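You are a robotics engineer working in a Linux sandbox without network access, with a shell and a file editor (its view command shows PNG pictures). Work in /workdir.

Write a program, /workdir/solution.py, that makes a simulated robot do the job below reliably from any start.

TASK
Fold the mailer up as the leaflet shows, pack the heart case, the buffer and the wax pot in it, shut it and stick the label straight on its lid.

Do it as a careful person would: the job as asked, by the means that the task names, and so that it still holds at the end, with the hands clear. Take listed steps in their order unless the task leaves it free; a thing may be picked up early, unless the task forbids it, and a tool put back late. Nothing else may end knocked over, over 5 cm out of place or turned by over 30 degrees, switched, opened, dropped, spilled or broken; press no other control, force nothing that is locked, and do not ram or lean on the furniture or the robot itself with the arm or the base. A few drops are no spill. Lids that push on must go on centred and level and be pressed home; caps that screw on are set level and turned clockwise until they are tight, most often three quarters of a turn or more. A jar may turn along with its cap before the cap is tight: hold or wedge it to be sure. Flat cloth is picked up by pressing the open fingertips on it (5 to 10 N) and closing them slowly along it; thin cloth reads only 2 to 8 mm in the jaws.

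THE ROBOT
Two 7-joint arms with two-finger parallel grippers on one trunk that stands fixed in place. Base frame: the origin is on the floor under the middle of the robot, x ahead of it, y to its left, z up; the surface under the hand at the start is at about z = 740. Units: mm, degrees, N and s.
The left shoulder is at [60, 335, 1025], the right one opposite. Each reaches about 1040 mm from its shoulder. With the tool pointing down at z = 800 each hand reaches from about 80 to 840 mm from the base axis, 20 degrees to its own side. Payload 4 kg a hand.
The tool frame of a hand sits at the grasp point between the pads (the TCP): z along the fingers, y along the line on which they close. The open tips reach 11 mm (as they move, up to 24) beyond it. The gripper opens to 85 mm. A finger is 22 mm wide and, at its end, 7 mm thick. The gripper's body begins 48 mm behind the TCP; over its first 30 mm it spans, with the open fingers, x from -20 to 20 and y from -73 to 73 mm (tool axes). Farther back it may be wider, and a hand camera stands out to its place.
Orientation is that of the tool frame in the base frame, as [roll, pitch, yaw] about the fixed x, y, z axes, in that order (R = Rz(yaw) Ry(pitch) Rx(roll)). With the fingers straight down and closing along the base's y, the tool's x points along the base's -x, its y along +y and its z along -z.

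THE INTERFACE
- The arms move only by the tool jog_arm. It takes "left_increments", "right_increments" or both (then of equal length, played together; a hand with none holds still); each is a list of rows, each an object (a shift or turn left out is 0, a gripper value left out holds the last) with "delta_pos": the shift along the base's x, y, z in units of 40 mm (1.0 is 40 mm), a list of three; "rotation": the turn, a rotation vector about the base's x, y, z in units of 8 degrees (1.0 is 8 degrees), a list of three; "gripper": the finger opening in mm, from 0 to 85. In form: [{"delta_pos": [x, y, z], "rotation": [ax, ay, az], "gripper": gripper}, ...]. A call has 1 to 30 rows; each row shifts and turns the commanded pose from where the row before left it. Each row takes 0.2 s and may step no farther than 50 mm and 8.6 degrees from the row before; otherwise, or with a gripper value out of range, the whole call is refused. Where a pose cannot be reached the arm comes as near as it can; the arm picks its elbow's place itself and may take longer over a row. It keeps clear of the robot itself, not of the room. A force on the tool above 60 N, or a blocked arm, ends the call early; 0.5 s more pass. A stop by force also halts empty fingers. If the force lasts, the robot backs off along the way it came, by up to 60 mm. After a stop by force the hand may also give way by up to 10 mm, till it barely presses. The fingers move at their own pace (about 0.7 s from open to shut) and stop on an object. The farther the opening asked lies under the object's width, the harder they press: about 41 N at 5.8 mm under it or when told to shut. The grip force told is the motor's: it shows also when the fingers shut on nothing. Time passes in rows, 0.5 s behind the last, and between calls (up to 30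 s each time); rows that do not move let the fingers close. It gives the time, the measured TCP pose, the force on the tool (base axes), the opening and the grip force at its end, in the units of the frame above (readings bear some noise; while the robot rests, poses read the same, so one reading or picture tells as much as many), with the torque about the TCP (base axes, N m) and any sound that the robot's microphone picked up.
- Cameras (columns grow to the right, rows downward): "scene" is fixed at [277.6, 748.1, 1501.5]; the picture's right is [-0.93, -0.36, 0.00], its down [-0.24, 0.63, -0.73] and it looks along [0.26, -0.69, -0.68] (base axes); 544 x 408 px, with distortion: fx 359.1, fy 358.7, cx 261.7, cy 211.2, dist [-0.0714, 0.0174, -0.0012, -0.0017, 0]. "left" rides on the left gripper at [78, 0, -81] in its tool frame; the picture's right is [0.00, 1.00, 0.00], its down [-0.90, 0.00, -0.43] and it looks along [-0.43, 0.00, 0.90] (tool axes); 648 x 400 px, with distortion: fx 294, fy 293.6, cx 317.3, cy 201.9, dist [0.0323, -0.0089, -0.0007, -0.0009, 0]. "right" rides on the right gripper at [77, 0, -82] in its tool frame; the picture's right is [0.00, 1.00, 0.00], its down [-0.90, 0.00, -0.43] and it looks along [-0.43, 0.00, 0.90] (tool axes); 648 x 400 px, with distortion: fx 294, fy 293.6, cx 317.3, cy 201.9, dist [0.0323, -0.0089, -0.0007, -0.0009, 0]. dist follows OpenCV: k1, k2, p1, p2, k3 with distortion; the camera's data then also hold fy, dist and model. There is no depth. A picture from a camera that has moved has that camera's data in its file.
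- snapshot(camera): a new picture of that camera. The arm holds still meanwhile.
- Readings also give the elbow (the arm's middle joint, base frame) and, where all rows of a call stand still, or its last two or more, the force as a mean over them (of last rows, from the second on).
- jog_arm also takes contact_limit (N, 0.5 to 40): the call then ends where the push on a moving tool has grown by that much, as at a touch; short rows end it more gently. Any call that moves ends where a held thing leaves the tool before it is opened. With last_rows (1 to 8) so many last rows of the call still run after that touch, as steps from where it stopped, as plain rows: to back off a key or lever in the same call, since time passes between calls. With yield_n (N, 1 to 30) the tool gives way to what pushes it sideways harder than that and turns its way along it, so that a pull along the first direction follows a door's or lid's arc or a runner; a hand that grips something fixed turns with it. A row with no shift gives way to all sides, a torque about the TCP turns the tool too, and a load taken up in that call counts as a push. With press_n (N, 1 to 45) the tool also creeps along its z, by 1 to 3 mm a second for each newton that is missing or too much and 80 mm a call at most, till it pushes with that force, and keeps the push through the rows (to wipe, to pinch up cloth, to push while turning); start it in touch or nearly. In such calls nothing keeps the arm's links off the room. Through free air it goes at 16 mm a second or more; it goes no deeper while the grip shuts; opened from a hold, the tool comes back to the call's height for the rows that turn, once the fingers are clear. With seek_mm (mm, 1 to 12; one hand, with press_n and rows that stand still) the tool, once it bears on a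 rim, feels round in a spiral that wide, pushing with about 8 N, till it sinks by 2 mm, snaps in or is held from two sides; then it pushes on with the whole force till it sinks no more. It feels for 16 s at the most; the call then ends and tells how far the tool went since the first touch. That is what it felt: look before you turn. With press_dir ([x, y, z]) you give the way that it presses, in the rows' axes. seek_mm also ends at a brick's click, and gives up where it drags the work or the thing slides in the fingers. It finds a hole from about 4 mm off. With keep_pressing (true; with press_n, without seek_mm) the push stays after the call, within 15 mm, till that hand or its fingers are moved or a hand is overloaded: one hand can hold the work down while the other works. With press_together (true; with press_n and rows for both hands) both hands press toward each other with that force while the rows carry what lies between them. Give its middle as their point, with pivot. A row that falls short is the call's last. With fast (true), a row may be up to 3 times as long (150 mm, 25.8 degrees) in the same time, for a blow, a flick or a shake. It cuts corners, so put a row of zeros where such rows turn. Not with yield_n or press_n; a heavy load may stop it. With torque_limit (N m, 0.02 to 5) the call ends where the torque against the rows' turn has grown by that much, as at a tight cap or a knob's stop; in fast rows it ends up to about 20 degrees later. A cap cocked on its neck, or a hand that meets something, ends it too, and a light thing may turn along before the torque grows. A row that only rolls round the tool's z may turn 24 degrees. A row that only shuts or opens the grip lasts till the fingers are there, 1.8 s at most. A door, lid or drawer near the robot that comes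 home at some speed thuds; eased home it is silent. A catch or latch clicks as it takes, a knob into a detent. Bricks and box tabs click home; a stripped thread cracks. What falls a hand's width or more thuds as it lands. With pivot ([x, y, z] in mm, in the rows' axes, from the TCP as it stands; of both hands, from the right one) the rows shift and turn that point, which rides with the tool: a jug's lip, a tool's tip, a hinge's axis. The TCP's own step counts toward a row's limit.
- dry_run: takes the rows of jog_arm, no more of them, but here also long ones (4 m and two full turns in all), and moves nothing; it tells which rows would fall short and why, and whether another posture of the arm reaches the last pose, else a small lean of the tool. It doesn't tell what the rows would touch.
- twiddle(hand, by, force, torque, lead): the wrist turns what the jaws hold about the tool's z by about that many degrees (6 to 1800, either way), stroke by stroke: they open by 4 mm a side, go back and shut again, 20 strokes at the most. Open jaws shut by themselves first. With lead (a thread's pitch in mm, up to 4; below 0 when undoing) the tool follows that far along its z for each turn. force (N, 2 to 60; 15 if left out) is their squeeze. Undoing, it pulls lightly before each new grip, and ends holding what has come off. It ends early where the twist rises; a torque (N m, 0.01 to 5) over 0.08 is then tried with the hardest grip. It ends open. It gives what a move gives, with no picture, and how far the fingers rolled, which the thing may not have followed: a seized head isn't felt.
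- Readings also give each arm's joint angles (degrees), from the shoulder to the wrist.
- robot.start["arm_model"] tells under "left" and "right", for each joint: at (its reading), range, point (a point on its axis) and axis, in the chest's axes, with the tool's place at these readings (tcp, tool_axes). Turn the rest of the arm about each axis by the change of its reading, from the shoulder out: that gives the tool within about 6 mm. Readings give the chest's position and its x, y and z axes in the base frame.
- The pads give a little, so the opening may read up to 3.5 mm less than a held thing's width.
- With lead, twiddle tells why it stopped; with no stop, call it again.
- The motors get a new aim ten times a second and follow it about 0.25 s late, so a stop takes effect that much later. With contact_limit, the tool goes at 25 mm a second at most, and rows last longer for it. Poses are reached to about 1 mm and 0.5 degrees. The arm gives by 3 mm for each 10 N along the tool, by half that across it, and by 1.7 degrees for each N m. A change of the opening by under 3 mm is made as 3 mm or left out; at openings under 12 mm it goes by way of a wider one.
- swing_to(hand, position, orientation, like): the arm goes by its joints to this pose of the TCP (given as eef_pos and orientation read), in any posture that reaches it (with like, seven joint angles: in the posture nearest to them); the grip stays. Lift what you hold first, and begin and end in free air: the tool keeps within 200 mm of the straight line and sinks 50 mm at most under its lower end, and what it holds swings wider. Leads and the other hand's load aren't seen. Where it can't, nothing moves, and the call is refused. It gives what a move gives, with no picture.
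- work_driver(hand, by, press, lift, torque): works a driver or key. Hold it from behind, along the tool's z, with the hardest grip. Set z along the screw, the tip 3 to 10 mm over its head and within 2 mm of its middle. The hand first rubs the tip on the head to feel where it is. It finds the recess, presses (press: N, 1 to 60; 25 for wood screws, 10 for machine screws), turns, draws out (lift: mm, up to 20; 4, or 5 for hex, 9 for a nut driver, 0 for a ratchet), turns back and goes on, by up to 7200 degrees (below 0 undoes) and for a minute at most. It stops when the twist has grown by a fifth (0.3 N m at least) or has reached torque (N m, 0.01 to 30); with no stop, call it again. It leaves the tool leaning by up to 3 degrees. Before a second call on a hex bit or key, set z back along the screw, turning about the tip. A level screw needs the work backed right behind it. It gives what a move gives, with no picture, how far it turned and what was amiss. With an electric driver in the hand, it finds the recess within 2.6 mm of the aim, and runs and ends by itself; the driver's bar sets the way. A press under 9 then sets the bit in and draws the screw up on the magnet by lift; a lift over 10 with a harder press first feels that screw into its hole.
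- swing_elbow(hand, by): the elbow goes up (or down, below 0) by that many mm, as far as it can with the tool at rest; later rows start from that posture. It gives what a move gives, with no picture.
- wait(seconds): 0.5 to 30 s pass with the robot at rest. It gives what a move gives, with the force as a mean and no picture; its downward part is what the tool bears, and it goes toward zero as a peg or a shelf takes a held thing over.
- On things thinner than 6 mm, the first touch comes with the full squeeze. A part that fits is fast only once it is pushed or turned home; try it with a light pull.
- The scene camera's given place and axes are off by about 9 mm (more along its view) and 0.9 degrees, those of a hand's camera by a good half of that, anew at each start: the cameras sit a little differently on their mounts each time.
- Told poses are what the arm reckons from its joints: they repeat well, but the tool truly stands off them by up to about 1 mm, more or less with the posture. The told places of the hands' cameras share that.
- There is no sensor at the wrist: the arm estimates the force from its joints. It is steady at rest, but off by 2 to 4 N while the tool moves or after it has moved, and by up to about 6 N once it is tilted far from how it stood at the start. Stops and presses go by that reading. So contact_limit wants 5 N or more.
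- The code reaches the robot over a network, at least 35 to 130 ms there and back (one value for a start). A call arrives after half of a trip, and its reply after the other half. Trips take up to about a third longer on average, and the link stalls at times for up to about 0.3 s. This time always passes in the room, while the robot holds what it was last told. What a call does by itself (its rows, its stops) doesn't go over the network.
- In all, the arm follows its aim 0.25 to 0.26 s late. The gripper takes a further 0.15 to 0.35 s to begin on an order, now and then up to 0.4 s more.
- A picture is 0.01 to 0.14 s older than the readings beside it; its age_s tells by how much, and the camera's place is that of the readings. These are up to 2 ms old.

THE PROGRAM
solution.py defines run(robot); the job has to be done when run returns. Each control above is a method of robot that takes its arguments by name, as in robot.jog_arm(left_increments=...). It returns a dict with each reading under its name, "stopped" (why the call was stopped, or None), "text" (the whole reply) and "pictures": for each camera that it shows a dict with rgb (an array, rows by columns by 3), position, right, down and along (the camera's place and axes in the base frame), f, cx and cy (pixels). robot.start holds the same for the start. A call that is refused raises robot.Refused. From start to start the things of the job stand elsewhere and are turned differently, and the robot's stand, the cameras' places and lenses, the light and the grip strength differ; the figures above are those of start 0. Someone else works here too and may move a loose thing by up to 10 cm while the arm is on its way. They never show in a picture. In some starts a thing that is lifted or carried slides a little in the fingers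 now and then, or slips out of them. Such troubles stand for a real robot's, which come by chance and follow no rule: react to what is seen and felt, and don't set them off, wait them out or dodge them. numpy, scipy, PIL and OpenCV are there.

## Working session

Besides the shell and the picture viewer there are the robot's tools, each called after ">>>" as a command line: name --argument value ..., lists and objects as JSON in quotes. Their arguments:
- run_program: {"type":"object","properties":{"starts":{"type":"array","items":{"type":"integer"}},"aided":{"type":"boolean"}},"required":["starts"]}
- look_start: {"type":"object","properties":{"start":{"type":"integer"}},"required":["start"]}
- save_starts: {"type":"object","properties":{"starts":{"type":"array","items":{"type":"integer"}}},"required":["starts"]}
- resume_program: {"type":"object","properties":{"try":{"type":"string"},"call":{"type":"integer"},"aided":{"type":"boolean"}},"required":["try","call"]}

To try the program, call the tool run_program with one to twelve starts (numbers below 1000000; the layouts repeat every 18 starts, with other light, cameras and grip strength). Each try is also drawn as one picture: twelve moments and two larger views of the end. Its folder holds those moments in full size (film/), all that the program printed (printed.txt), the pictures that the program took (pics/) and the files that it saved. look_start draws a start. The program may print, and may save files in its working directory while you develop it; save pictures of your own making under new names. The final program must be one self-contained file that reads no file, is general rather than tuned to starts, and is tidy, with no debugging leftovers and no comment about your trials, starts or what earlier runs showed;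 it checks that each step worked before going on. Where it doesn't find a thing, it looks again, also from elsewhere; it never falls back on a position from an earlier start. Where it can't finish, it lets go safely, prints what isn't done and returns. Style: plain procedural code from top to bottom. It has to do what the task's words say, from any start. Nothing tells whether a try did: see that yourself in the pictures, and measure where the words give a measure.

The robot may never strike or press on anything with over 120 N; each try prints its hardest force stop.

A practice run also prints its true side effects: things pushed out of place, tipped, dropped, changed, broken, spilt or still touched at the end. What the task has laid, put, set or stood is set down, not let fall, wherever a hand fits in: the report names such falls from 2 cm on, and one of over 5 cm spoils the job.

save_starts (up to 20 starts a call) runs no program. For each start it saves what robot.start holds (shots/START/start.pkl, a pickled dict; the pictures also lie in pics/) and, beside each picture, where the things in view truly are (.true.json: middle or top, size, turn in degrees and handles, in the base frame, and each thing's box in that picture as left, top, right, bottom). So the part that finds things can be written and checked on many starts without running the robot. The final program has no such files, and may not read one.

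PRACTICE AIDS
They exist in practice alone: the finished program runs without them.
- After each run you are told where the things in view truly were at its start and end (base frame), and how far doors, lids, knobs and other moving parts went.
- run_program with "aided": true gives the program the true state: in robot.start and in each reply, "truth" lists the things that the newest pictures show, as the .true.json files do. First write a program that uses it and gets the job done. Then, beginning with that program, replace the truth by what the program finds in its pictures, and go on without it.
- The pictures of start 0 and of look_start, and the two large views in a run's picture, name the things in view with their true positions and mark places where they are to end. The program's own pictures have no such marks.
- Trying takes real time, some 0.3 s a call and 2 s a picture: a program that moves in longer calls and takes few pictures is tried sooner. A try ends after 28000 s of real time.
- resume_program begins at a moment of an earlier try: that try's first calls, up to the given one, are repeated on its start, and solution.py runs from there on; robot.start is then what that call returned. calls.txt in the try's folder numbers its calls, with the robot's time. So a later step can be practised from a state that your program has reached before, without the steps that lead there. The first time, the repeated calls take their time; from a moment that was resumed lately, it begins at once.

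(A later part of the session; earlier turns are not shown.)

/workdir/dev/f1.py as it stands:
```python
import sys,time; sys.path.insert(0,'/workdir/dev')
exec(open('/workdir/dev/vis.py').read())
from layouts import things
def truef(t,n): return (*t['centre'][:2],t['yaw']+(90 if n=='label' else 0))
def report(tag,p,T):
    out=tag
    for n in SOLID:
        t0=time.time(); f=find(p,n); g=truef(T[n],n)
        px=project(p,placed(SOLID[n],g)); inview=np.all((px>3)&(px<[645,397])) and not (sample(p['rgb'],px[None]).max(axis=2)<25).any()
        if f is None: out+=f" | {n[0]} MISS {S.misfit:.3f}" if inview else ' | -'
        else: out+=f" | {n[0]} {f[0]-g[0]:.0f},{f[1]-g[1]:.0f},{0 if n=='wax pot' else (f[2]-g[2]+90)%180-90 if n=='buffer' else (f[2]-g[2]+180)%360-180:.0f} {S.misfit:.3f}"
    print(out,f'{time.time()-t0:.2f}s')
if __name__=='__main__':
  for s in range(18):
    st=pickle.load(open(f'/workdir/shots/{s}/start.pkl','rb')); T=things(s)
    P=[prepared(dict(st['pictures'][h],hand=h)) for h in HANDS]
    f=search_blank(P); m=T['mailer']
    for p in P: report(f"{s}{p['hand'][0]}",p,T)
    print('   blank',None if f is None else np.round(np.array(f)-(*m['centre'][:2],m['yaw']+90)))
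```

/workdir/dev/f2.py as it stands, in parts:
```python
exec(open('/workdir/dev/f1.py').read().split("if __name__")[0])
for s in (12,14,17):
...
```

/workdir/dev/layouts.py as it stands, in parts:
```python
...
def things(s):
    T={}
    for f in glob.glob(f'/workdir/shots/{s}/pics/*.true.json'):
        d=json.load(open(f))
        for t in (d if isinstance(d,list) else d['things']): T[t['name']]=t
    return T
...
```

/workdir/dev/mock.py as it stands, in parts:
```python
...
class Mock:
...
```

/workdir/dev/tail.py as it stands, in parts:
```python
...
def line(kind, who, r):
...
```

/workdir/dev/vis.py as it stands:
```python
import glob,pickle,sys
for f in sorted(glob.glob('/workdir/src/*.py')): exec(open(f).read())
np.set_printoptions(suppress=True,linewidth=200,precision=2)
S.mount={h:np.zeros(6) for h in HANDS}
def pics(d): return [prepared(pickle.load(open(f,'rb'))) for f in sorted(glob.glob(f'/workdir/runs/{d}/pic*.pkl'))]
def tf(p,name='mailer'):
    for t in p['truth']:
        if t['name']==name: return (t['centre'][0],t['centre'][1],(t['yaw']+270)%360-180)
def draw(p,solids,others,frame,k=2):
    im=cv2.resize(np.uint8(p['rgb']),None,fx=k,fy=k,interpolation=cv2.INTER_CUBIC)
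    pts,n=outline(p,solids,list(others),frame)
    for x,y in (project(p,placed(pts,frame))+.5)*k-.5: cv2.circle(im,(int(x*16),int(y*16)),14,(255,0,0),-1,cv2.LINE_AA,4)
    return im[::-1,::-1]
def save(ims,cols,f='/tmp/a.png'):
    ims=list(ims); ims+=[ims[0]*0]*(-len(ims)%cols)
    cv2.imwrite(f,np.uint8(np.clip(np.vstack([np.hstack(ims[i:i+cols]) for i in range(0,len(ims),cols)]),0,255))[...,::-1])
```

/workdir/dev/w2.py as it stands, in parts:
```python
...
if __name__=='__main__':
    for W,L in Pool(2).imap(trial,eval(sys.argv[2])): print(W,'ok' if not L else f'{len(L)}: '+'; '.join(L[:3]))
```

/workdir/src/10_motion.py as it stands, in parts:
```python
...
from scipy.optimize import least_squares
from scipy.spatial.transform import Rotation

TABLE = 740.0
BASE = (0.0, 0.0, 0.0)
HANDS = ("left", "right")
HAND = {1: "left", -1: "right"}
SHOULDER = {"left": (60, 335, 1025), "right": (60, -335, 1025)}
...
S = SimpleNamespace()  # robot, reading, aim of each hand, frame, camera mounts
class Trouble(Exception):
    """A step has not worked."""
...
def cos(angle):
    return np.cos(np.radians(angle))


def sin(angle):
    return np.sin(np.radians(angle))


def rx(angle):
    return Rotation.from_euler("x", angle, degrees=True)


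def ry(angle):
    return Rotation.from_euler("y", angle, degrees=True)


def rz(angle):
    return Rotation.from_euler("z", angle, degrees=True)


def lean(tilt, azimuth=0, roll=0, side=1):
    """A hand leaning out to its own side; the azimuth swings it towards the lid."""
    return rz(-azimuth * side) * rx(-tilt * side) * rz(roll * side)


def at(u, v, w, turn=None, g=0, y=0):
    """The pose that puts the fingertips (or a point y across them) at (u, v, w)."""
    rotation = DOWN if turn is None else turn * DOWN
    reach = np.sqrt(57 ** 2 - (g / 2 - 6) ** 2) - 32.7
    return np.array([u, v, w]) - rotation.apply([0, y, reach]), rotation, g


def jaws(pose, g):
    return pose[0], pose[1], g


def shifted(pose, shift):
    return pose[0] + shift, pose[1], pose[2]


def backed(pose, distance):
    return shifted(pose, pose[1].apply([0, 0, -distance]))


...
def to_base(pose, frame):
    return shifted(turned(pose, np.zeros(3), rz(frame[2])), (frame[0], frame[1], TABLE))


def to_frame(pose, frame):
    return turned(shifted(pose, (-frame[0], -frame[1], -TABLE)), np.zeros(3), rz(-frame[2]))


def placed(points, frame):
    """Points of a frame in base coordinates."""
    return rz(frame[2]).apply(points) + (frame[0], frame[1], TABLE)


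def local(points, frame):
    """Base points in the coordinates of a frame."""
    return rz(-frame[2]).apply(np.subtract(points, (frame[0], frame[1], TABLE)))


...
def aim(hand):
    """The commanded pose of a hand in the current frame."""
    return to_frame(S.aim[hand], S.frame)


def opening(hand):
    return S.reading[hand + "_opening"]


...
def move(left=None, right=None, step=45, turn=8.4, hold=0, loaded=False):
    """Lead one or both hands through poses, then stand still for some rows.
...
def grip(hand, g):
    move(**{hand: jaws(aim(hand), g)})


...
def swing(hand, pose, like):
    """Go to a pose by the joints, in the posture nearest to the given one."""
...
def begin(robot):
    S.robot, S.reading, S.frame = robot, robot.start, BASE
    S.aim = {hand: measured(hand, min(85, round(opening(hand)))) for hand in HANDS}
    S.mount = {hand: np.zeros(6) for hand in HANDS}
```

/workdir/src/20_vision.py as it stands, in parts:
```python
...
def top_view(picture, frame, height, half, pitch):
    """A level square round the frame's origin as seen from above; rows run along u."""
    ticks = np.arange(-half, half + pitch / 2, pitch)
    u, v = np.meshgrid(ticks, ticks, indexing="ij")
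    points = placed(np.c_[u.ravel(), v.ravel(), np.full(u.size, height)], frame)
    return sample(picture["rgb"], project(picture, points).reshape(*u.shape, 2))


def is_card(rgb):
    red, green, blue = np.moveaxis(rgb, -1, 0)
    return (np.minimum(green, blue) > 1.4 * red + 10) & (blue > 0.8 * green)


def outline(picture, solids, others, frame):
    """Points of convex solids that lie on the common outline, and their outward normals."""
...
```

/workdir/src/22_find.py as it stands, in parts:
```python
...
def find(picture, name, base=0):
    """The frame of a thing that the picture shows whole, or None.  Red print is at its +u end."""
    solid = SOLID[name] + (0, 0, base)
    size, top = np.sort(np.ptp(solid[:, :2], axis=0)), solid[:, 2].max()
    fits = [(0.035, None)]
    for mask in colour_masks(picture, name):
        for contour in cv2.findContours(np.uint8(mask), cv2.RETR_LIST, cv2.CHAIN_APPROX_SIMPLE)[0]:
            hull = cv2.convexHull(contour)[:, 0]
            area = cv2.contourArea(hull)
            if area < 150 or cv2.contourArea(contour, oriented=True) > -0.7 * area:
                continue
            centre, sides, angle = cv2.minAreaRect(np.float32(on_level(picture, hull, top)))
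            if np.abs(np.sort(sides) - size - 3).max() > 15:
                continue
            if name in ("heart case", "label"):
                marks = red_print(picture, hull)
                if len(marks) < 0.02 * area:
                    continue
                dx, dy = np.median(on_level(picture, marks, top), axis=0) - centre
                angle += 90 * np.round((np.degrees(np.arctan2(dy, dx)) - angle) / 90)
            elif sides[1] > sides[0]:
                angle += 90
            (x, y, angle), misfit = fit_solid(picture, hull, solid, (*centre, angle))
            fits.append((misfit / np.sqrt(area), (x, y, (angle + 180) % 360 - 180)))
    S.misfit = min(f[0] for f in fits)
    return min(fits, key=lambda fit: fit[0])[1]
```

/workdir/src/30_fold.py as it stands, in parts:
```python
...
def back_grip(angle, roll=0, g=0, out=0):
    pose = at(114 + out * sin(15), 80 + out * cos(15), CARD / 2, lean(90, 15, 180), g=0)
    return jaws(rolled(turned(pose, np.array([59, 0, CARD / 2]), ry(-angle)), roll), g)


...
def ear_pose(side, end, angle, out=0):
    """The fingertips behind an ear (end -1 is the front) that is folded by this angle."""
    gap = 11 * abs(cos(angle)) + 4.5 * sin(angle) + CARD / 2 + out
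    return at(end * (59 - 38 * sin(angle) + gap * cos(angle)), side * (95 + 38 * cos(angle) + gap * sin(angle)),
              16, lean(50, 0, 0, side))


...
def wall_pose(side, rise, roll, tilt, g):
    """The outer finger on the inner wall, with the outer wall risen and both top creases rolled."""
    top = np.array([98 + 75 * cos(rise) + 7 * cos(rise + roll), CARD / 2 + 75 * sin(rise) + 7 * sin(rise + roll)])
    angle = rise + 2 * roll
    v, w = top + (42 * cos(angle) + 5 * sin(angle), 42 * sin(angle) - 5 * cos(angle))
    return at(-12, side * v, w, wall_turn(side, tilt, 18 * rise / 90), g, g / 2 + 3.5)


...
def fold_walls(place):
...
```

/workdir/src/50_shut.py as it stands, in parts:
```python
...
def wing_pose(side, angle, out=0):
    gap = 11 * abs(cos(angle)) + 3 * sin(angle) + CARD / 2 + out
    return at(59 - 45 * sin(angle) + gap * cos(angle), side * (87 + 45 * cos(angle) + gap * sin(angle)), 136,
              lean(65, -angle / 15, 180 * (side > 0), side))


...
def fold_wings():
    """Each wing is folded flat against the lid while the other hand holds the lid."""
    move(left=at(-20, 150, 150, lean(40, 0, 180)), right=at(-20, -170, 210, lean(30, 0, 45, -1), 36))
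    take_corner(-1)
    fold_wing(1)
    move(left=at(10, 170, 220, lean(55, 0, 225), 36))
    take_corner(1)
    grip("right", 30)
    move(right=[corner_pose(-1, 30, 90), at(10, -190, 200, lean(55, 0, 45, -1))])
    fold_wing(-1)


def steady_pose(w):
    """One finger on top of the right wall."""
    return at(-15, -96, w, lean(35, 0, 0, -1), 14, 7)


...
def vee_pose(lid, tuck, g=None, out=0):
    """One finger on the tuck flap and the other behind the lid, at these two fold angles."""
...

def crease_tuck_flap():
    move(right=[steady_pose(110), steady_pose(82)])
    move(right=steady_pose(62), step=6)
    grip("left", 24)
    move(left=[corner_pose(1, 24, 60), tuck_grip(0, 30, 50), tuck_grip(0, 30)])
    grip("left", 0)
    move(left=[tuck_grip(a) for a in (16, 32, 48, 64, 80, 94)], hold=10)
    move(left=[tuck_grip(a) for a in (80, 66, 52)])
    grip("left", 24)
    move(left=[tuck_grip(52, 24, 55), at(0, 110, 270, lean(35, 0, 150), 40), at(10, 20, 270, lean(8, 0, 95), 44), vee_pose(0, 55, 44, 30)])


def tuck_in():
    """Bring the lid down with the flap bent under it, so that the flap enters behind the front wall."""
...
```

```bash
cd /workdir; python - <<'E'
s=open('/workdir/src/22_find.py').read()
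s=s.replace("    S.misfit = min(f[0] for f in fits)\n","")
s+='''def clutter(pictures):
    """Base points at the left where no picture shows the bare table or the card."""
    centre, half, pitch = (600, 350, 0), 400, 8
    views = np.array([top_view(picture, centre, 0, half, pitch) for picture in pictures])
    bare = is_card(views).any(axis=0)
    for view in views:
        plain = view[(np.ptp(view, axis=2) < 0.25 * view.max(axis=2)) & (view.max(axis=2) > 70)]
        shade = view / (np.median(plain, axis=0) if len(plain) else 999)
        bare |= (np.ptp(shade, axis=2) < 0.12) & (shade[..., 1] > 0.7) & (shade[..., 1] < 1.2)
    taken = cv2.morphologyEx(np.uint8(~bare), cv2.MORPH_OPEN, np.ones((2, 2), np.uint8))
    return np.argwhere(taken) * pitch - half + centre[:2]


'''
open('/workdir/src/22_find.py','w').write(s)
s=open('/workdir/dev/f1.py').read().replace(' {S.misfit:.3f}','')
open('/workdir/dev/f1.py','w').write(s)
E
cat > src/25_survey.py <<'E'
# ---------------------------------------------------------------- looking round

REST = [0, 15, -20, 90, 5, 75, 150]
LOOKOUTS = [(400, 250), (520, 330), (330, 380), (540, 170), (480, 480)]


def go_to_lookout(side, index=0):
    """Raise a hand high over its own side of the table."""
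    x, y = LOOKOUTS[index]
    pose = to_frame(to_base(at(x, side * y, 340, rz(25 * side), 85), BASE), S.frame)
    swing(HAND[side], pose, REST)
    if opening(HAND[side]) < 80:
        grip(HAND[side], 85)


def seek(side, name):
    """Look for a thing from one place after another."""
    for index in range(len(LOOKOUTS)):
        go_to_lookout(side, index)
        frame = find(look(HAND[side]), name)
        if frame:
            return frame
    raise Trouble(f"the {name} is nowhere to be seen")


def refit(hand, solids, others=()):
    """Correct the mailer's frame by a new picture; False if the picture does not agree."""
    frame, _, share = fit_card([look(hand)], solids, others)
    if share > 0.5:
        S.frame = frame
    return share > 0.5


def survey_blank():
    """Find the flat blank, and calibrate both hand cameras on its outline."""
    views = [(at(60, 130, 280, lean(25, 0, 90), 85), at(60, -130, 280, lean(25, 0, 90, -1), 85)),
             (at(40, 110, 230, ry(-20) * lean(25, 0, 180), 85), at(-120, -130, 230, g=85))]
    for index in range(3):
        go_to_lookout(1, index)
        go_to_lookout(-1, index)
        pictures = [look(hand) for hand in HANDS]
        blank = search_blank(pictures)
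        if not blank:
            continue
        S.frame = (*blank[:2], 0)
        for left, right in views:
            move(left, right)
            pictures += [look(hand) for hand in HANDS]
        S.frame = blank
        frame, mounts, share = fit_card(pictures, BLANK, calibrate=True)
        if share > 0.6:
            S.frame, S.mount = frame, mounts
            return pictures
    raise Trouble("the flat mailer is nowhere to be seen")


def survey():
    """Find the blank, the things, the label and whatever else stands near."""
    pictures = survey_blank()
    S.where = {}
    for name in SOLID:
        side = -1 if name == "label" else 1
        sights = (find(picture, name) for picture in pictures[side < 0::2] + pictures[side > 0::2])
        S.where[name] = next(filter(None, sights), None) or seek(side, name)
    points = clutter(pictures)
    apart = [np.linalg.norm(points - S.where[name][:2], axis=1) > RADIUS[name] + 25 for name in THINGS]
    S.clutter = points[np.all(apart, axis=0) & (gap_to(points, FLAT, S.frame) > 15)]


E
cat > src/35_plan.py <<'E'
# ---------------------------------------------------------------- making room

# Rectangles (u0, u1, v0, v1) in the mailer's frame.
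FLAT = [(-60, 60, -253, 253), (-134, 134, -150, 150), (134, 249, -153, 153), (249, 317, -82, 82)]
RIGHT_HAND_LOW = [(-190, 125, -300, 0), (0, 150, -250, 0), (-110, 50, -440, 0)]
LEFT_HAND_LOW = [(35, 90, 0, 250), (-30, 10, 0, 305)]
TOO_NEAR_TO_GRIP = [(-170, 185, -277, 277)]
FEEDER = np.array([(u, v, 0) for u in np.linspace(-46, 94, 8) for v in np.linspace(-58, 58, 7)])
THINGS = ("heart case", "wax pot", "buffer")
RADIUS = {"heart case": 50, "wax pot": 25, "buffer": 40}


def gap_to(points, zones, frame):
    """How far base points (x, y) lie outside the rectangles of a frame."""
    dx, dy = np.moveaxis(np.subtract(points, frame[:2]), -1, 0)
    u, v = dx * cos(frame[2]) + dy * sin(frame[2]), dy * cos(frame[2]) - dx * sin(frame[2])
    return np.min([np.max([u0 - u, u - u1, v0 - v, v - v1], axis=0) for u0, u1, v0, v1 in zones], axis=0)


def gap_to_slide(points, place):
    """How far base points stay from the blank while it is slid to a place."""
    return np.min([gap_to(points, FLAT, frame) for frame in np.linspace(S.frame, place, 5)[1:]], axis=0)


def reach_margin(hand, poses, frame):
    """By how much the wrist stays within the arm's reach at these poses."""
    wrists = placed([backed(pose, 310)[0] for pose in poses], frame)
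    distance = np.linalg.norm(wrists - SHOULDER[hand], axis=1)
    return min(distance.min() - 243, 735 - distance.max())


def room(name, points, place=None):
    """The margin by which a thing at these points can be gripped and is clear of the folding."""
    distance = np.linalg.norm(np.subtract(points, SHOULDER["left"][:2]), axis=-1)
    margins = [690 - distance, distance - 290, gap_to(points, TOO_NEAR_TO_GRIP, place or S.frame)]
    margins += [np.linalg.norm(np.subtract(points, S.where[other][:2]), axis=-1) - 92
                for other in THINGS if other != name and other in S.where]
    if place:
        margins += [gap_to_slide(points, place) - RADIUS[name] - 5, gap_to(points, LEFT_HAND_LOW, place) - RADIUS[name]]
    return np.min(margins, axis=0)


def choose_place():
    """Where to fold the mailer: within both arms' reach, and clear of the label feeder.

    The blank goes no nearer to the leaflet behind it, and only a little towards the table's edge.
    """
    left = [back_grip(0, 17, 36, 86), ear_pose(1, -1, 0, 22), vee_pose(0, 55, 44, 30), wing_pose(1, 178), wall_pose(1, 0, 0, 53, 0)]
    right = [ear_pose(-1, -1, 0, 22), wing_pose(-1, 178), wall_pose(-1, 0, 0, 53, 0)]
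    feeder = placed(FEEDER, S.where["label"])[:, :2]
    x0, y0, _ = S.frame
    farthest = placed(TUCK, S.frame)[:, 0].max()

    def cost(place):
        reach = min(reach_margin("left", left, place), reach_margin("right", right, place))
        clear = min(gap_to(feeder, RIGHT_HAND_LOW, place).min(), gap_to_slide(feeder, place).min())
        beyond = placed(TUCK, place)[:, 0].max() - farthest
        lacks = np.maximum(0, [22 - reach, 10 - clear, beyond - 5])
        wishes = np.maximum(0, [45 - reach, 30 - clear, abs(place[2] - 3) * 2])
        in_the_way = sum(room(name, S.where[name][:2], place) < 0 for name in THINGS)
        return 20 * lacks.sum() + wishes.sum() + 25 * in_the_way + 0.3 * np.hypot(place[0] - x0, place[1] - y0)

    return min(((x0 + dx, y, angle) for dx in range(-45, 16, 15) for y in range(-100, 161, 13)
                for angle in (-4, 0, 4, 8, 12)), key=cost)


def free_spot(name, place):
    """The nearest spot with room for a thing, to which it can be drawn in a straight line."""
    start = np.array(S.where[name][:2])
    spots = start + np.mgrid[-240:241:12, -120:281:12].reshape(2, -1).T
    ways = np.linspace(start, spots, 7)
    others = [S.where[other][:2] for other in THINGS if other != name and other in S.where]
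    to_things = np.min([np.linalg.norm(ways - other, axis=2) for other in others] + [np.full(ways.shape[:2], 999)], axis=0)
    to_card = gap_to(ways, FLAT if place else [(-60, 60, -100, 100)], S.frame)
    to_clutter = KDTree(S.clutter).query(ways)[0]
    lacks = [15 - room(name, spots, place), min(S.near_edge, start[0]) - spots[:, 0], 70 - to_clutter[-1]]
    lacks += [min(wanted, gaps[0, 0]) - gaps.min(axis=0)
              for wanted, gaps in [(85, to_things), (RADIUS[name], to_card), (RADIUS[name], to_clutter)]]
    return spots[np.argmin(10 * np.maximum(0, lacks).sum(axis=0) + np.linalg.norm(spots - start, axis=1))]


def bearing(point):
    return np.degrees(np.arctan2(point[1] - SHOULDER["left"][1], point[0] - SHOULDER["left"][0]))


def over(point, w, turn, g=0):
    """A pose over a base point, with a turn about the base's axes."""
    return to_frame(to_base(at(*point[:2], w, turn, g), BASE), S.frame)


def draw_pose(point, w, g=0):
    """The left hand over a thing; it leans towards its shoulder if the thing lies far away."""
    tilt = np.interp(np.linalg.norm(np.subtract(point[:2], SHOULDER["left"][:2])), [350, 800], [0, 35])
    return over(point, w, rz(bearing(point)) * ry(-tilt) * rz(90), g)


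def look_closely(name, pose_over):
    """Bring the left hand over a thing and find it anew, until it lies where it was expected."""
    for _ in range(4):
        expected = S.where[name]
        move(left=pose_over(expected))
        S.where[name] = find(look("left"), name) or seek(1, name)
        if np.linalg.norm(np.subtract(S.where[name], expected)[:2]) < 15:
            return
    raise Trouble(f"the {name} does not lie still")


def draw_aside(name, place=None):
    """Press the shut fingers on a thing and draw it over the table to where it has room."""
    height = SOLID[name][:, 2].max()
    for _ in range(4):
        look_closely(name, lambda frame: backed(draw_pose(frame, height, 85), 130))
        start = S.where[name]
        if room(name, start[:2], place) > 0:
            return
        spot = free_spot(name, place)
        move(left=[draw_pose(start, height + 25), draw_pose(start, height + 8)], hold=1)
        move(left=[draw_pose(start, height - 5), draw_pose(spot, height - 5), draw_pose(spot, height + 8)], step=12)
        S.where[name] = (*spot, start[2])
    raise Trouble(f"there is no room for the {name}")


def clear_table(place):
    for name in sorted(THINGS, key=lambda name: -S.where[name][1]):
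        if room(name, S.where[name][:2], place) < 0:
            draw_aside(name, place)


def fold_mailer():
    for _ in range(3):
        survey()
        S.near_edge = S.frame[0] - 90
        place = choose_place()
        clear_table(place)
        move(at(45, 90, 170, lean(40, 0, 180)), at(-150, -10, 150, g=85))
        if refit("right", BLANK):
            return fold_walls(place)
    raise Trouble("the flat mailer does not lie still")


E
cat > src/40_pack.py <<'E'
# ---------------------------------------------------------------- packing

# width in the fingers, angle of the hand to the thing, tilt of the hand as it grips
GRIP = {"heart case": (56, 0, 6), "wax pot": (50, None, 19), "buffer": (70, 90, 0)}
# attitude of the hand and the way of its fingertips down into the box
STOW = {"heart case": (ry(-6), [(-5, -20, 105), (3, -20, 80), (3, -20, 8.5)]),
        "wax pot": (ry(-19), [(0, 22, 115), (20, 22, 90), (27, 22, 11.5)]),
        "buffer": (rx(11), [(-23, 14, 110), (-23, 20, 70), (-23, 29, 14.5)])}
LANE = 265


def grip_turn(name, frame):
    """The attitude, about the base's axes, in which the left hand grips a thing."""
    _, angle, tilt = GRIP[name]
    least = bearing(frame) + 15
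    if angle is None:
        angle = least + np.interp(frame[0], [380, 480], [80, 10])
    else:
        angle = least + (frame[2] + angle - least) % 180
    return rz(angle) * ry(-tilt)


def holds(name):
    return abs(opening("left") - GRIP[name][0] + 1) < 4


def pick_up(name):
    """Grip a thing on the table; False if the fingers have not got it."""
    width, _, tilt = GRIP[name]
    look_closely(name, lambda frame: over(frame, 120, grip_turn(name, frame), 85))
    if room(name, S.where[name][:2]) < -15:
        draw_aside(name)
        look_closely(name, lambda frame: over(frame, 120, grip_turn(name, frame), 85))
    frame, wide = S.where[name], min(85, width + 22)
    turn = grip_turn(name, frame)
    move(left=[over(frame, 30, turn, wide), jaws(over(frame, 5 + 11 * sin(tilt), turn, width), wide)], step=25)
    grip("left", width - 6)
    return holds(name)


def stow(name):
    """Carry the gripped thing low round the upright lid and set it down in the box."""
    width = GRIP[name][0]
    turn, way = STOW[name]
    lifted = shifted(aim("left"), (0, 0, 28))
    aside = shifted(lifted, (0, max(0, LANE - lifted[0][1]), 0))
    path = [jaws(at(*point, turn, width), width - 6) for point in [(-15, LANE, 42), (-15, 200, 125)] + way]
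    move(left=[lifted, aside] + path[:-1], loaded=True)
    move(left=path[-1], step=20, loaded=True)
    grip("left", width + 6)
    if name == "heart case":
        move(left=[at(3, -20, 30, turn, width + 6), at(3, 22, 32, turn)], hold=2)
        move(left=[at(3, 22, 8, turn), at(3, -8, 8, turn), at(3, 0, 8, turn)], step=8)
        move(left=[at(3, 0, 80, turn), at(-10, 0, 120, turn)])
    else:
        move(left=[at(*point, turn, width + 6) for point in way[1::-1]], step=30)


def pack():
    move(jaws(aim("left"), 24), jaws(aim("right"), 24), hold=1)
    move([backed(aim("left"), 70), at(-30, 200, 170, rz(150), 85)], [backed(aim("right"), 70), at(-20, -250, 200, lean(30, 0, 20, -1))])
    for name in THINGS:
        move(left=at(-15, LANE, 130, rz(30), 85))
        if not pick_up(name):
            raise Trouble(f"the {name} is not in the fingers")
        stow(name)
        del S.where[name]
    move(left=at(-20, 20, 150, g=85))
    look("left")


E
cat > src/60_label.py <<'E'
# ---------------------------------------------------------------- the label

TOP = 77.7
LABEL_V = -20


def label_grip(angle, u, v, w, swivel, g=0, out=0):
    """The fingers on the label's front left corner, which is bent up about (u, w) by this angle.

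    The label's middle line is at v.  The swivel takes the wrist out to the right.
    """
    radius = 13 + 11 * sin(swivel)
    turn = ry(angle) * rz(swivel) * ry(-90) * rz(-90)
    return backed(at(u - radius * cos(angle), v + 34 + 8 * sin(swivel), w + radius * sin(angle), turn, g), out)


def choose_swivel(feeder):
    """The least swivel with which the wrist is not too near the shoulder."""
    def margin(swivel):
        return min(reach_margin("right", [label_grip(28, -15.2, 0, 75, swivel, 32, 40)], feeder),
                   reach_margin("right", [label_grip(48, -13.2, LABEL_V, TOP, swivel, 12, 55)], S.frame))
    return max(range(0, 61, 5), key=lambda swivel: min(margin(swivel), 32) - swivel / 100)


def peel_label():
    """Take the label's overhanging edge, bend it up and peel the label off the feeder."""
    box = S.frame
    for _ in range(4):
        S.frame = expected = S.where["label"]
        move(right=over_label())
        S.frame = S.where["label"] = find(look("right"), "label") or seek(-1, "label")
        if np.linalg.norm(np.subtract(S.frame, expected)[:2]) < 15:
            break
    feeder, S.frame = S.frame, box
    swivel = choose_swivel(feeder)
    S.frame = feeder
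    front = label_grip(28, -15.2, 0, 75, swivel, 32)
    move(right=[shifted(label_grip(50, -15.2, 0, 75, swivel, 32), (-70, 0, 80)), shifted(front, (-40, 0, 8))])
    move(right=front, step=15)
    grip("right", 0)
    move(right=label_grip(68, -15.2, 0, 75, swivel), turn=6, loaded=True)
    arc = [label_grip(68, 15.1 - 30.3 * cos(a), 0, 75 + 30.3 * sin(a), swivel) for a in (15, 30, 45, 60)]
    move(right=arc + [label_grip(68, 15, 0, 130, swivel), label_grip(60, 15, 0, 200, swivel)], step=8, loaded=True)
    S.frame = box
    return swivel


def over_label():
    return at(20, 0, 210, rz(-45), 85)


def lay_label(swivel):
    """Roll the label down on the lid from its far edge, and let go once the left hand holds it."""
    def pose(angle, u, w, g=0, out=0):
        return label_grip(angle, u, LABEL_V, w, swivel, g, out)

    press = lean(45, -10, 180)
    move(at(30, 90, 110, press), [pose(58, 20, 200), pose(55, 23, 150)], loaded=True)
    move(left=at(10, 76, 71, press), step=8)
    way = [(55, 23, 132), (55, 10, 122), (55, -1, 110), (53, -8, 98), (50, -12, 87), (48, -13.2, 80), (48, -13.2, TOP)]
    move(right=[pose(*stage) for stage in way], step=8)
    move(left=[at(10, 76, 92, press), at(34, 16, 92, press), at(34, 14, 72, press)], step=15)
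    move(right=pose(48, -13.2, TOP, 12, 4), hold=2)
    move(right=pose(48, -13.2, TOP, 12, 22), step=4)
    move(right=pose(48, -13.2, TOP, 12, 57), step=10)
    move(left=[at(34, 16, 92, press), at(10, 76, 92, press), at(10, 76, 71, press)], step=15)


def smooth_label():
    turn = lean(10, 0, 0, -1)
    move(right=[at(-20, -30, 130, turn), at(2, LABEL_V, 90, turn)])
    spots = [(2, 0), (2, 33), (32, 33), (32, 0), (32, -33), (2, -33), (-28, 33), (-28, 0), (-28, -33)]
    for u, v in spots:
        above, down = at(u, LABEL_V + v, 87, turn), at(u, LABEL_V + v, TOP - 4, turn)
        move(right=[above, down, down, down, above], step=12)
    move(left=shifted(aim("left"), (0, 0, 30)), right=at(0, LABEL_V, 130, turn))
    move(at(10, 190, 170, lean(45, -10, 180)), at(20, LABEL_V, 210, g=85))


def stick_label():
    swivel = peel_label()
    lay_label(swivel)
    smooth_label()
    print(local([*find(look("right"), "label", TOP - 75)[:2], TABLE], S.frame))


E
cat > src/90_run.py <<'E'
# ---------------------------------------------------------------- the job

STEPS = [("fold the mailer", fold_mailer), ("pack it", pack), ("shut it", shut_lid), ("label it", stick_label)]


def run(robot):
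    begin(robot)
    for index, (_, step) in enumerate(STEPS):
        try:
            step()
        except (Trouble, robot.Refused) as trouble:
            print(f"Stopped, because {trouble}. Not done: {', '.join(name for name, _ in STEPS[index:])}.")
            return
    print("The mailer is folded, packed, shut and labelled.")
E
python - <<'E'
s=open('/workdir/src/10_motion.py').read()
s=s.replace("from scipy.spatial.transform import Rotation","from scipy.spatial import KDTree\nfrom scipy.spatial.transform import Rotation")
open('/workdir/src/10_motion.py','w').write(s)
s=open('/workdir/src/50_shut.py').read()
s=s.replace("""    move(left=at(-20, 150, 150, lean(40, 0, 180)), right=at(-20, -170, 210, lean(30, 0, 45, -1), 36))
""","""    move(at(-40, 150, 170, lean(20, 0, 60)), at(-20, -170, 210, lean(30, 0, 45, -1), 36))
    swing("left", at(-20, 150, 150, lean(40, 0, 180)), [-9, 32, -10, 111, -48, 50, 36])
""")
s=s.replace("""    crease_tuck_flap()
    tuck_in()
""","""    crease_tuck_flap()
    tuck_in()
    move(left=at(20, 150, 200, lean(30, 0, 150), 85))
    move(right=[steady_pose(110), at(0, -120, 200, lean(15, 0, 20, -1), 85)])
    refit("right", [BOX])
""")
open('/workdir/src/50_shut.py','w').write(s)
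E
cat > dev/m1.py <<'E'
# whole job on the kinematic mock with the true places
import sys,time; sys.path.insert(0,'/workdir/dev')
exec(open('/workdir/dev/vis.py').read())
import mock,io,contextlib,kin
from layouts import things
from multiprocessing import Pool
def truef(t,n): return (*t['centre'][:2],t['yaw']+(90 if n in('label','mailer') else 0))
def holds_card(h): return True
def holds(n): return True
def refit(*a,**k): return True
def look(h): return h
def trial(s):
    global find,search_blank,fit_card,clutter,free_spot,choose_place,choose_swivel
    T=things(s); W={n:truef(T[n],n) for n in [*SOLID,'mailer']}; notes=[]
    find=lambda p,n,base=0: W[n]
    search_blank=lambda p: W['mailer']
    fit_card=lambda *a,**k: (W['mailer'],S.mount,1)
    ymax=max(W[n][1] for n in THINGS)+130
    clutter=lambda p: np.array([(x,ymax) for x in range(200,1000,10)])
    fs,cp,cs=ORIG
    def free_spot(n,place):
        p=fs(n,place); notes.append(f'{n[0]}{np.int32(W[n][:2]).tolist()}>{np.int32(p).tolist()}'.replace(' ','')); W[n]=(*p,W[n][2]); return p
    def choose_place():
        t=time.time(); p=cp(); notes.append(f'{np.int32(W["mailer"]).tolist()}>{np.int32(p).tolist()}'.replace(' ','')+f' {time.time()-t:.1f}s'); return p
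    def choose_swivel(f):
        a=cs(f); notes.append(f'sw{a}'); return a
    M=mock.Mock(s,False); out=io.StringIO()
    with contextlib.redirect_stdout(out): run(M)
    L=[l for l in out.getvalue().strip().split('\n') if not l.startswith(('The mailer','['))]
    return s,notes,M.t,[l if l.startswith(('Stop','swing')) else l.split()[0]+' '+' '.join(w for w in l.split()[2:] if w.startswith(('ERR','gap'))).replace('gap','g')+('L' if 'ERR' in l.split(' r[')[0] else 'R' if 'ERR' in l else '') for l in L]
ORIG=free_spot,choose_place,choose_swivel
if __name__=='__main__':
    for s,notes,t,L in Pool(2).imap(trial,eval(sys.argv[1])): print(s,*notes,f't{t:.0f}','ok' if not L else f'\n    {len(L)}: '+'; '.join(L[:6]))
E
time python dev/m1.py "range(18)"
```

```text
0 [517,-25,-16]>[517,-9,4] 1.0s sw0 t335 ok
1 [547,-30,-9]>[502,56,0] 1.3s h[464,273]>[584,381] b[754,204]>[730,276] sw0 t362 
    6: pick_up:36 ERR20 g504/230L; pick_up:37 ERR20 g504/228L; stow:48 ERR4 g196/164L; look_closely:101 ERR348 g396/178L; pick_up:36 ERR437 g453/145L; pick_up:37 ERR486 g467/129L
2 [528,-87,-35]>[483,-9,-4] 1.2s w[576,238]>[588,274] sw60 t343 
    1: crease_front_wall:37 ERR4 g91/159L
3 [551,-88,-8]>[506,-22,0] 1.0s h[825,155]>[729,395] sw0 t347 ok
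4 [432,4,-2]>[432,4,0] 1.5s b[780,267]>[732,279] sw15 t344 
    11: pack:63 ERR194 g364/426L; look_closely:101 ERR165 g432/457L; stow:48 ERR312 g153/175L; stow:49 ERR355 g160/173L; stow:50 ERR351 g178/343L; stow:52 ERR306 g169/288L
5 [488,28,22]>[443,30,0] 0.9s sw0 t338 
    2: pack:63 ERR215 g364/426L; look_closely:101 ERR180 g422/449L
6 [562,-5,-8]>[517,30,4] 1.2s w[479,242]>[479,374] sw0 t343 
    1: peel_label:30 ERR3 g207/359R
7 [548,-105,19]>[503,-35,4] 0.9s w[762,273]>[726,273] b[800,144]>[728,180] sw0 t352 
    11: pack:63 ERR159 g364/426L; look_closely:101 ERR138 g431/464L; stow:48 ERR325 g153/236L; stow:49 ERR448 g160/324L; stow:50 ERR449 g178/343L; stow:52 ERR437 g169/335L
8 [560,-95,10]>[515,-9,0] 0.9s sw0 t332 
    1: peel_label:30 ERR7 g212/360R
9 [501,-23,-11]>[471,69,0] 0.9s b[448,313]>[544,385] w[599,272]>[671,260] sw60 t351 ok
10 [537,-95,-8]>[492,-48,4] 0.9s b[710,83]>[710,179] sw0 t348 
    13: pack:63 ERR153 g364/426L; look_closely:101 ERR131 g421/461L; stow:48 ERR264 g241/283L; stow:48 ERR300 g153/235L; stow:49 ERR443 g160/324L; stow:50 ERR444 g178/343L
11 [575,139,4]>[530,121,8] 1.0s b[457,309]>[457,525] sw0 t349 
    13: peel_label:30 ERR29 g214/362R; peel_label:38 ERR7 g240/221R; smooth_label:71 ERR30 g63/147R; smooth_label:75 ERR21 g61/202R; smooth_label:75 ERR14 g28/195R; smooth_label:75 ERR6 g44/202R
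12 [462,100,-25]>[432,108,0] 0.9s sw25 t338 
    9: pack:63 ERR288 g364/426L; look_closely:101 ERR255 g446/464L; pick_up:36 ERR286 g586/507L; pick_up:37 ERR285 g592/507L; stow:48 ERR400 g153/224L; stow:49 ERR258 g160/183L
13 [501,104,-13]>[456,108,-4] 1.0s h[423,348]>[447,480] sw15 t341 ok
14 [467,4,-34]>[437,108,4] 0.9s h[407,350]>[467,410] h[467,410]>[467,410] h[467,410]>[467,410] h[467,410]>[467,410] t34 
    1: Stopped, because there is no room for the heart case. Not done: fold the mailer, pack it, shut it, label it.
15 [562,-40,1]>[517,-22,0] 1.0s w[674,163]>[722,175] sw0 t346 
    1: peel_label:30 ERR2 g208/358R
16 [539,-30,17]>[509,4,8] 0.9s b[605,214]>[725,250] sw0 t342 
    13: pack:63 ERR163 g364/426L; look_closely:101 ERR167 g452/470L; pick_up:36 ERR290 g497/466L; pick_up:37 ERR251 g500/555L; stow:48 ERR293 g153/221L; stow:49 ERR437 g160/282L
17 [481,145,-20]>[451,147,4] 0.9s w[467,424]>[479,460] sw0 t345 
    13: pack:63 ERR303 g364/426L; look_closely:101 ERR248 g423/431L; pick_up:36 ERR16 g506/502L; pick_up:37 ERR9 g515/502L; stow:48 ERR410 g153/221L; stow:49 ERR284 g160/178L
real	1m10.139s
user	2m6.120s
sys	0m0.304s
```

```bash
cd /workdir; sed -i 's/M=mock.Mock(s,False); out=io.StringIO()/M=mock.Mock(s,len(sys.argv)>2); out=io.StringIO()/; s/^    L=\[l for l in out/    if len(sys.argv)>2: print("\\n".join(l for l in out.getvalue().split("\\n") if re.match(sys.argv[2],l))); return s,notes,M.t,[]\n    L=[l for l in out/' dev/m1.py; python dev/m1.py "[5]" 'pack|look_cl|change|fold_walls|fold_side_wall:1[23]' | tail -22
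```

```text
fold_side_wall:120 t134 l[-20,29,-24,133,-84,29,86] r[9,46,-43,102,41,49,109] gap118/192
fold_side_wall:122 t135 l[9,27,-14,133,-114,7,96] r[9,46,-43,102,41,49,109] gap71/169
fold_side_wall:123 t137 l[28,29,-11,126,-124,-17,90] r[9,46,-43,102,41,49,109] gap53/115
fold_side_wall:124 t138 l[41,38,-9,115,-129,-38,86] r[9,46,-43,102,41,49,109] gap33/41
fold_side_wall:126 t139 l[39,37,-9,117,-128,-34,86] r[9,46,-43,102,41,49,109] gap40/53
fold_side_wall:126 t139 l[38,35,-8,120,-126,-30,86] r[9,46,-43,102,41,49,109] gap45/67
fold_side_wall:126 t140 l[36,34,-8,122,-124,-25,85] r[9,46,-43,102,41,49,109] gap50/82
fold_side_wall:126 t141 l[35,33,-7,124,-122,-21,85] r[9,46,-43,102,41,49,109] gap56/97
fold_side_wall:126 t142 l[34,32,-5,126,-119,-15,84] r[9,46,-43,102,41,49,109] gap61/112
fold_side_wall:128 t144 l[46,37,12,128,-108,-4,70] r[9,46,-43,102,41,49,109] gap61/113
fold_side_wall:129 t145 l[46,37,12,128,-108,-4,70] r[9,46,-43,102,41,49,109] gap69/119
fold_side_wall:130 t146 l[30,31,-9,126,-117,-18,83] r[9,46,-43,102,41,49,109] gap60/112
pack:60 t147 l[30,31,-9,126,-117,-18,83] r[9,46,-43,102,41,49,109] gap58/112
pack:61 t149 l[-21,25,-50,111,-157,-55,170] r[-57,38,-74,111,9,51,144] gap60/118
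pack:63 t152 l[-15,96,-142,119,-119,-117,175] ERR215 r[-57,38,-74,111,9,51,144] gap364/426
look_closely:101 t157 l[-39,78,-99,88,-107,-102,120] ERR180 r[-57,38,-74,111,9,51,144] gap422/449
pack:63 t176 l[-43,55,-87,114,-122,-74,-95] r[-57,38,-74,111,9,51,144] gap210/266
look_closely:101 t178 l[-25,38,-66,123,-127,-68,-165] r[-57,38,-74,111,9,51,144] gap399/392
pack:63 t191 l[-27,28,-45,114,-153,-48,-63] r[-57,38,-74,111,9,51,144] gap229/281
look_closely:101 t192 l[-23,53,-36,65,-150,-71,-53] r[-57,38,-74,111,9,51,144] gap446/490
pack:68 t203 l[7,38,-49,96,-148,-61,-66] r[-57,38,-74,111,9,51,144] gap177/214
5 [488,28,22]>[443,30,0] 0.8s sw0 t338 ok
```

```bash
cd /workdir; python dev/m1.py "[5]" 'swing|fold_m|crease_fr|raise|change|fold_walls|fold_ears|fold_side_wall:11' | cut -c1-110 | head -44
```

```text
5 [488,28,22]>[443,30,0] 0.9s sw0 t338 ok
```

```bash
cd /workdir; sed -i 's/if re.match(sys.argv\[2\],l))); return/if re.match(sys.argv[2],l)),flush=True); return/' dev/m1.py; python dev/m1.py "[5]" 'swing|fold_m|crease_fr|raise|change|fold_walls|fold_ears|fold_side_wall:11' | cut -c1-110 | head -44
```

```text
swing left [ -2   6 -17  92   2  82 140] 0.0
swing right [ -2   6 -17  92   2  82 140] 0.0
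fold_mailer:135 t15 l[0,23,-1,119,-65,41,30] r[23,27,-31,105,17,53,141] gap153/233
crease_front_wall:28 t16 l[-2,49,-8,122,-108,36,81] r[31,41,-22,112,27,32,131] gap131/234
crease_front_wall:29 t18 l[0,54,-6,123,-114,39,88] r[33,42,-20,112,26,31,127] gap121/237
crease_front_wall:30 t19 l[0,54,-6,123,-114,39,88] r[32,43,-20,109,26,32,128] gap108/231
crease_front_wall:32 t21 l[0,54,-6,123,-114,39,88] r[16,45,-32,112,26,28,144] gap111/239
crease_front_wall:34 t25 l[0,54,-6,123,-114,39,88] r[26,51,-26,84,26,51,142] gap16/178
crease_front_wall:36 t34 l[0,54,-6,123,-114,39,88] r[25,41,-28,98,25,47,138] gap27/179
crease_front_wall:37 t37 l[-16,29,-5,127,-74,44,55] r[20,27,-13,89,-4,63,82] gap91/204
raise_front_wall:44 t39 l[-16,29,-5,127,-74,44,55] r[24,42,-12,99,-3,38,81] gap135/247
raise_front_wall:45 t40 l[-16,29,-5,127,-74,44,55] r[24,41,-12,98,-3,40,81] gap136/250
raise_back_wall:63 t45 l[-19,74,-9,62,-50,94,44] r[3,35,-32,120,-21,17,81] gap136/268
raise_back_wall:64 t46 l[-13,73,-11,71,-53,84,48] r[3,35,-32,120,-21,17,81] gap183/354
raise_back_wall:65 t47 l[-13,73,-11,71,-53,84,48] r[3,35,-32,120,-21,17,81] gap189/354
raise_back_wall:69 t51 l[-35,74,-33,100,-50,52,153] r[36,36,-5,110,-10,29,58] gap131/283
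raise_back_wall:70 t52 l[-35,75,-33,100,-50,52,153] r[36,36,-5,110,-10,29,58] gap132/285
raise_back_wall:71 t53 l[-35,75,-33,100,-50,52,153] r[36,36,-5,110,-10,29,58] gap122/285
raise_back_wall:72 t56 l[-35,75,-33,100,-50,52,153] r[2,20,-27,108,-6,47,137] gap135/309
fold_ears:86 t58 l[-35,75,-33,100,-50,52,153] r[-43,71,-52,134,29,0,164] gap246/459
fold_ears:87 t64 l[-35,75,-33,100,-50,52,153] r[-30,71,-55,123,26,2,158] gap163/389
fold_ears:88 t65 l[-35,75,-33,100,-50,52,153] r[-52,73,-65,120,28,24,164] gap173/403
fold_ears:86 t67 l[-35,75,-33,100,-50,52,153] r[-39,81,-66,98,30,32,162] gap211/445
fold_ears:87 t73 l[-35,75,-33,100,-50,52,153] r[-31,76,-60,110,31,15,154] gap143/380
fold_ears:88 t75 l[-35,75,-33,100,-50,52,153] r[-51,76,-68,112,30,30,162] gap162/398
fold_side_wall:116 t76 l[-38,82,-34,95,-49,60,155] r[-67,88,-72,111,40,45,167] gap291/537
fold_side_wall:117 t77 l[-38,82,-34,95,-49,60,155] r[-62,87,-71,114,43,37,161] gap322/553
fold_side_wall:118 t78 l[-35,75,-33,100,-50,52,153] r[-61,85,-72,116,41,36,159] gap299/541
change_sides:135 t94 l[-35,75,-33,100,-50,52,153] r[9,46,-43,102,41,49,109] gap138/280
change_sides:136 t95 l[-35,74,-33,100,-50,52,153] r[9,46,-43,102,41,49,109] gap136/277
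change_sides:137 t96 l[-35,74,-33,100,-50,52,153] r[9,46,-43,102,41,49,109] gap132/277
change_sides:138 t103 l[-10,44,21,120,-62,71,-51] r[9,46,-43,102,41,49,109] gap155/298
change_sides:138 t104 l[-5,47,28,125,-66,73,-93] r[9,46,-43,102,41,49,109] gap230/325
fold_ears:86 t106 l[-1,54,22,134,-81,66,-79] r[9,46,-43,102,41,49,109] gap195/313
fold_ears:87 t111 l[9,53,17,125,-87,64,-93] r[9,46,-43,102,41,49,109] gap118/260
fold_ears:88 t113 l[-3,50,25,119,-69,73,-97] r[9,46,-43,102,41,49,109] gap136/271
fold_ears:86 t115 l[3,58,21,99,-74,73,-113] r[9,46,-43,102,41,49,109] gap203/296
fold_ears:87 t121 l[10,55,18,113,-83,65,-105] r[9,46,-43,102,41,49,109] gap121/262
fold_ears:88 t122 l[-2,51,25,112,-69,74,-104] r[9,46,-43,102,41,49,109] gap136/272
fold_walls:150 t127 l[-36,51,-3,107,-44,66,68] r[9,46,-43,102,41,49,109] gap224/324
fold_side_wall:116 t129 l[-36,56,-4,107,-46,62,71] r[-6,46,-49,111,41,34,115] gap314/407
fold_side_wall:117 t130 l[-32,55,-7,111,-50,56,72] r[-6,46,-49,111,41,34,115] gap305/447
fold_side_wall:118 t131 l[-34,53,-9,115,-53,54,77] r[9,46,-43,102,41,49,109] gap259/364
swing left [-17  27  -9 118 -47  53  43] 0.0
```

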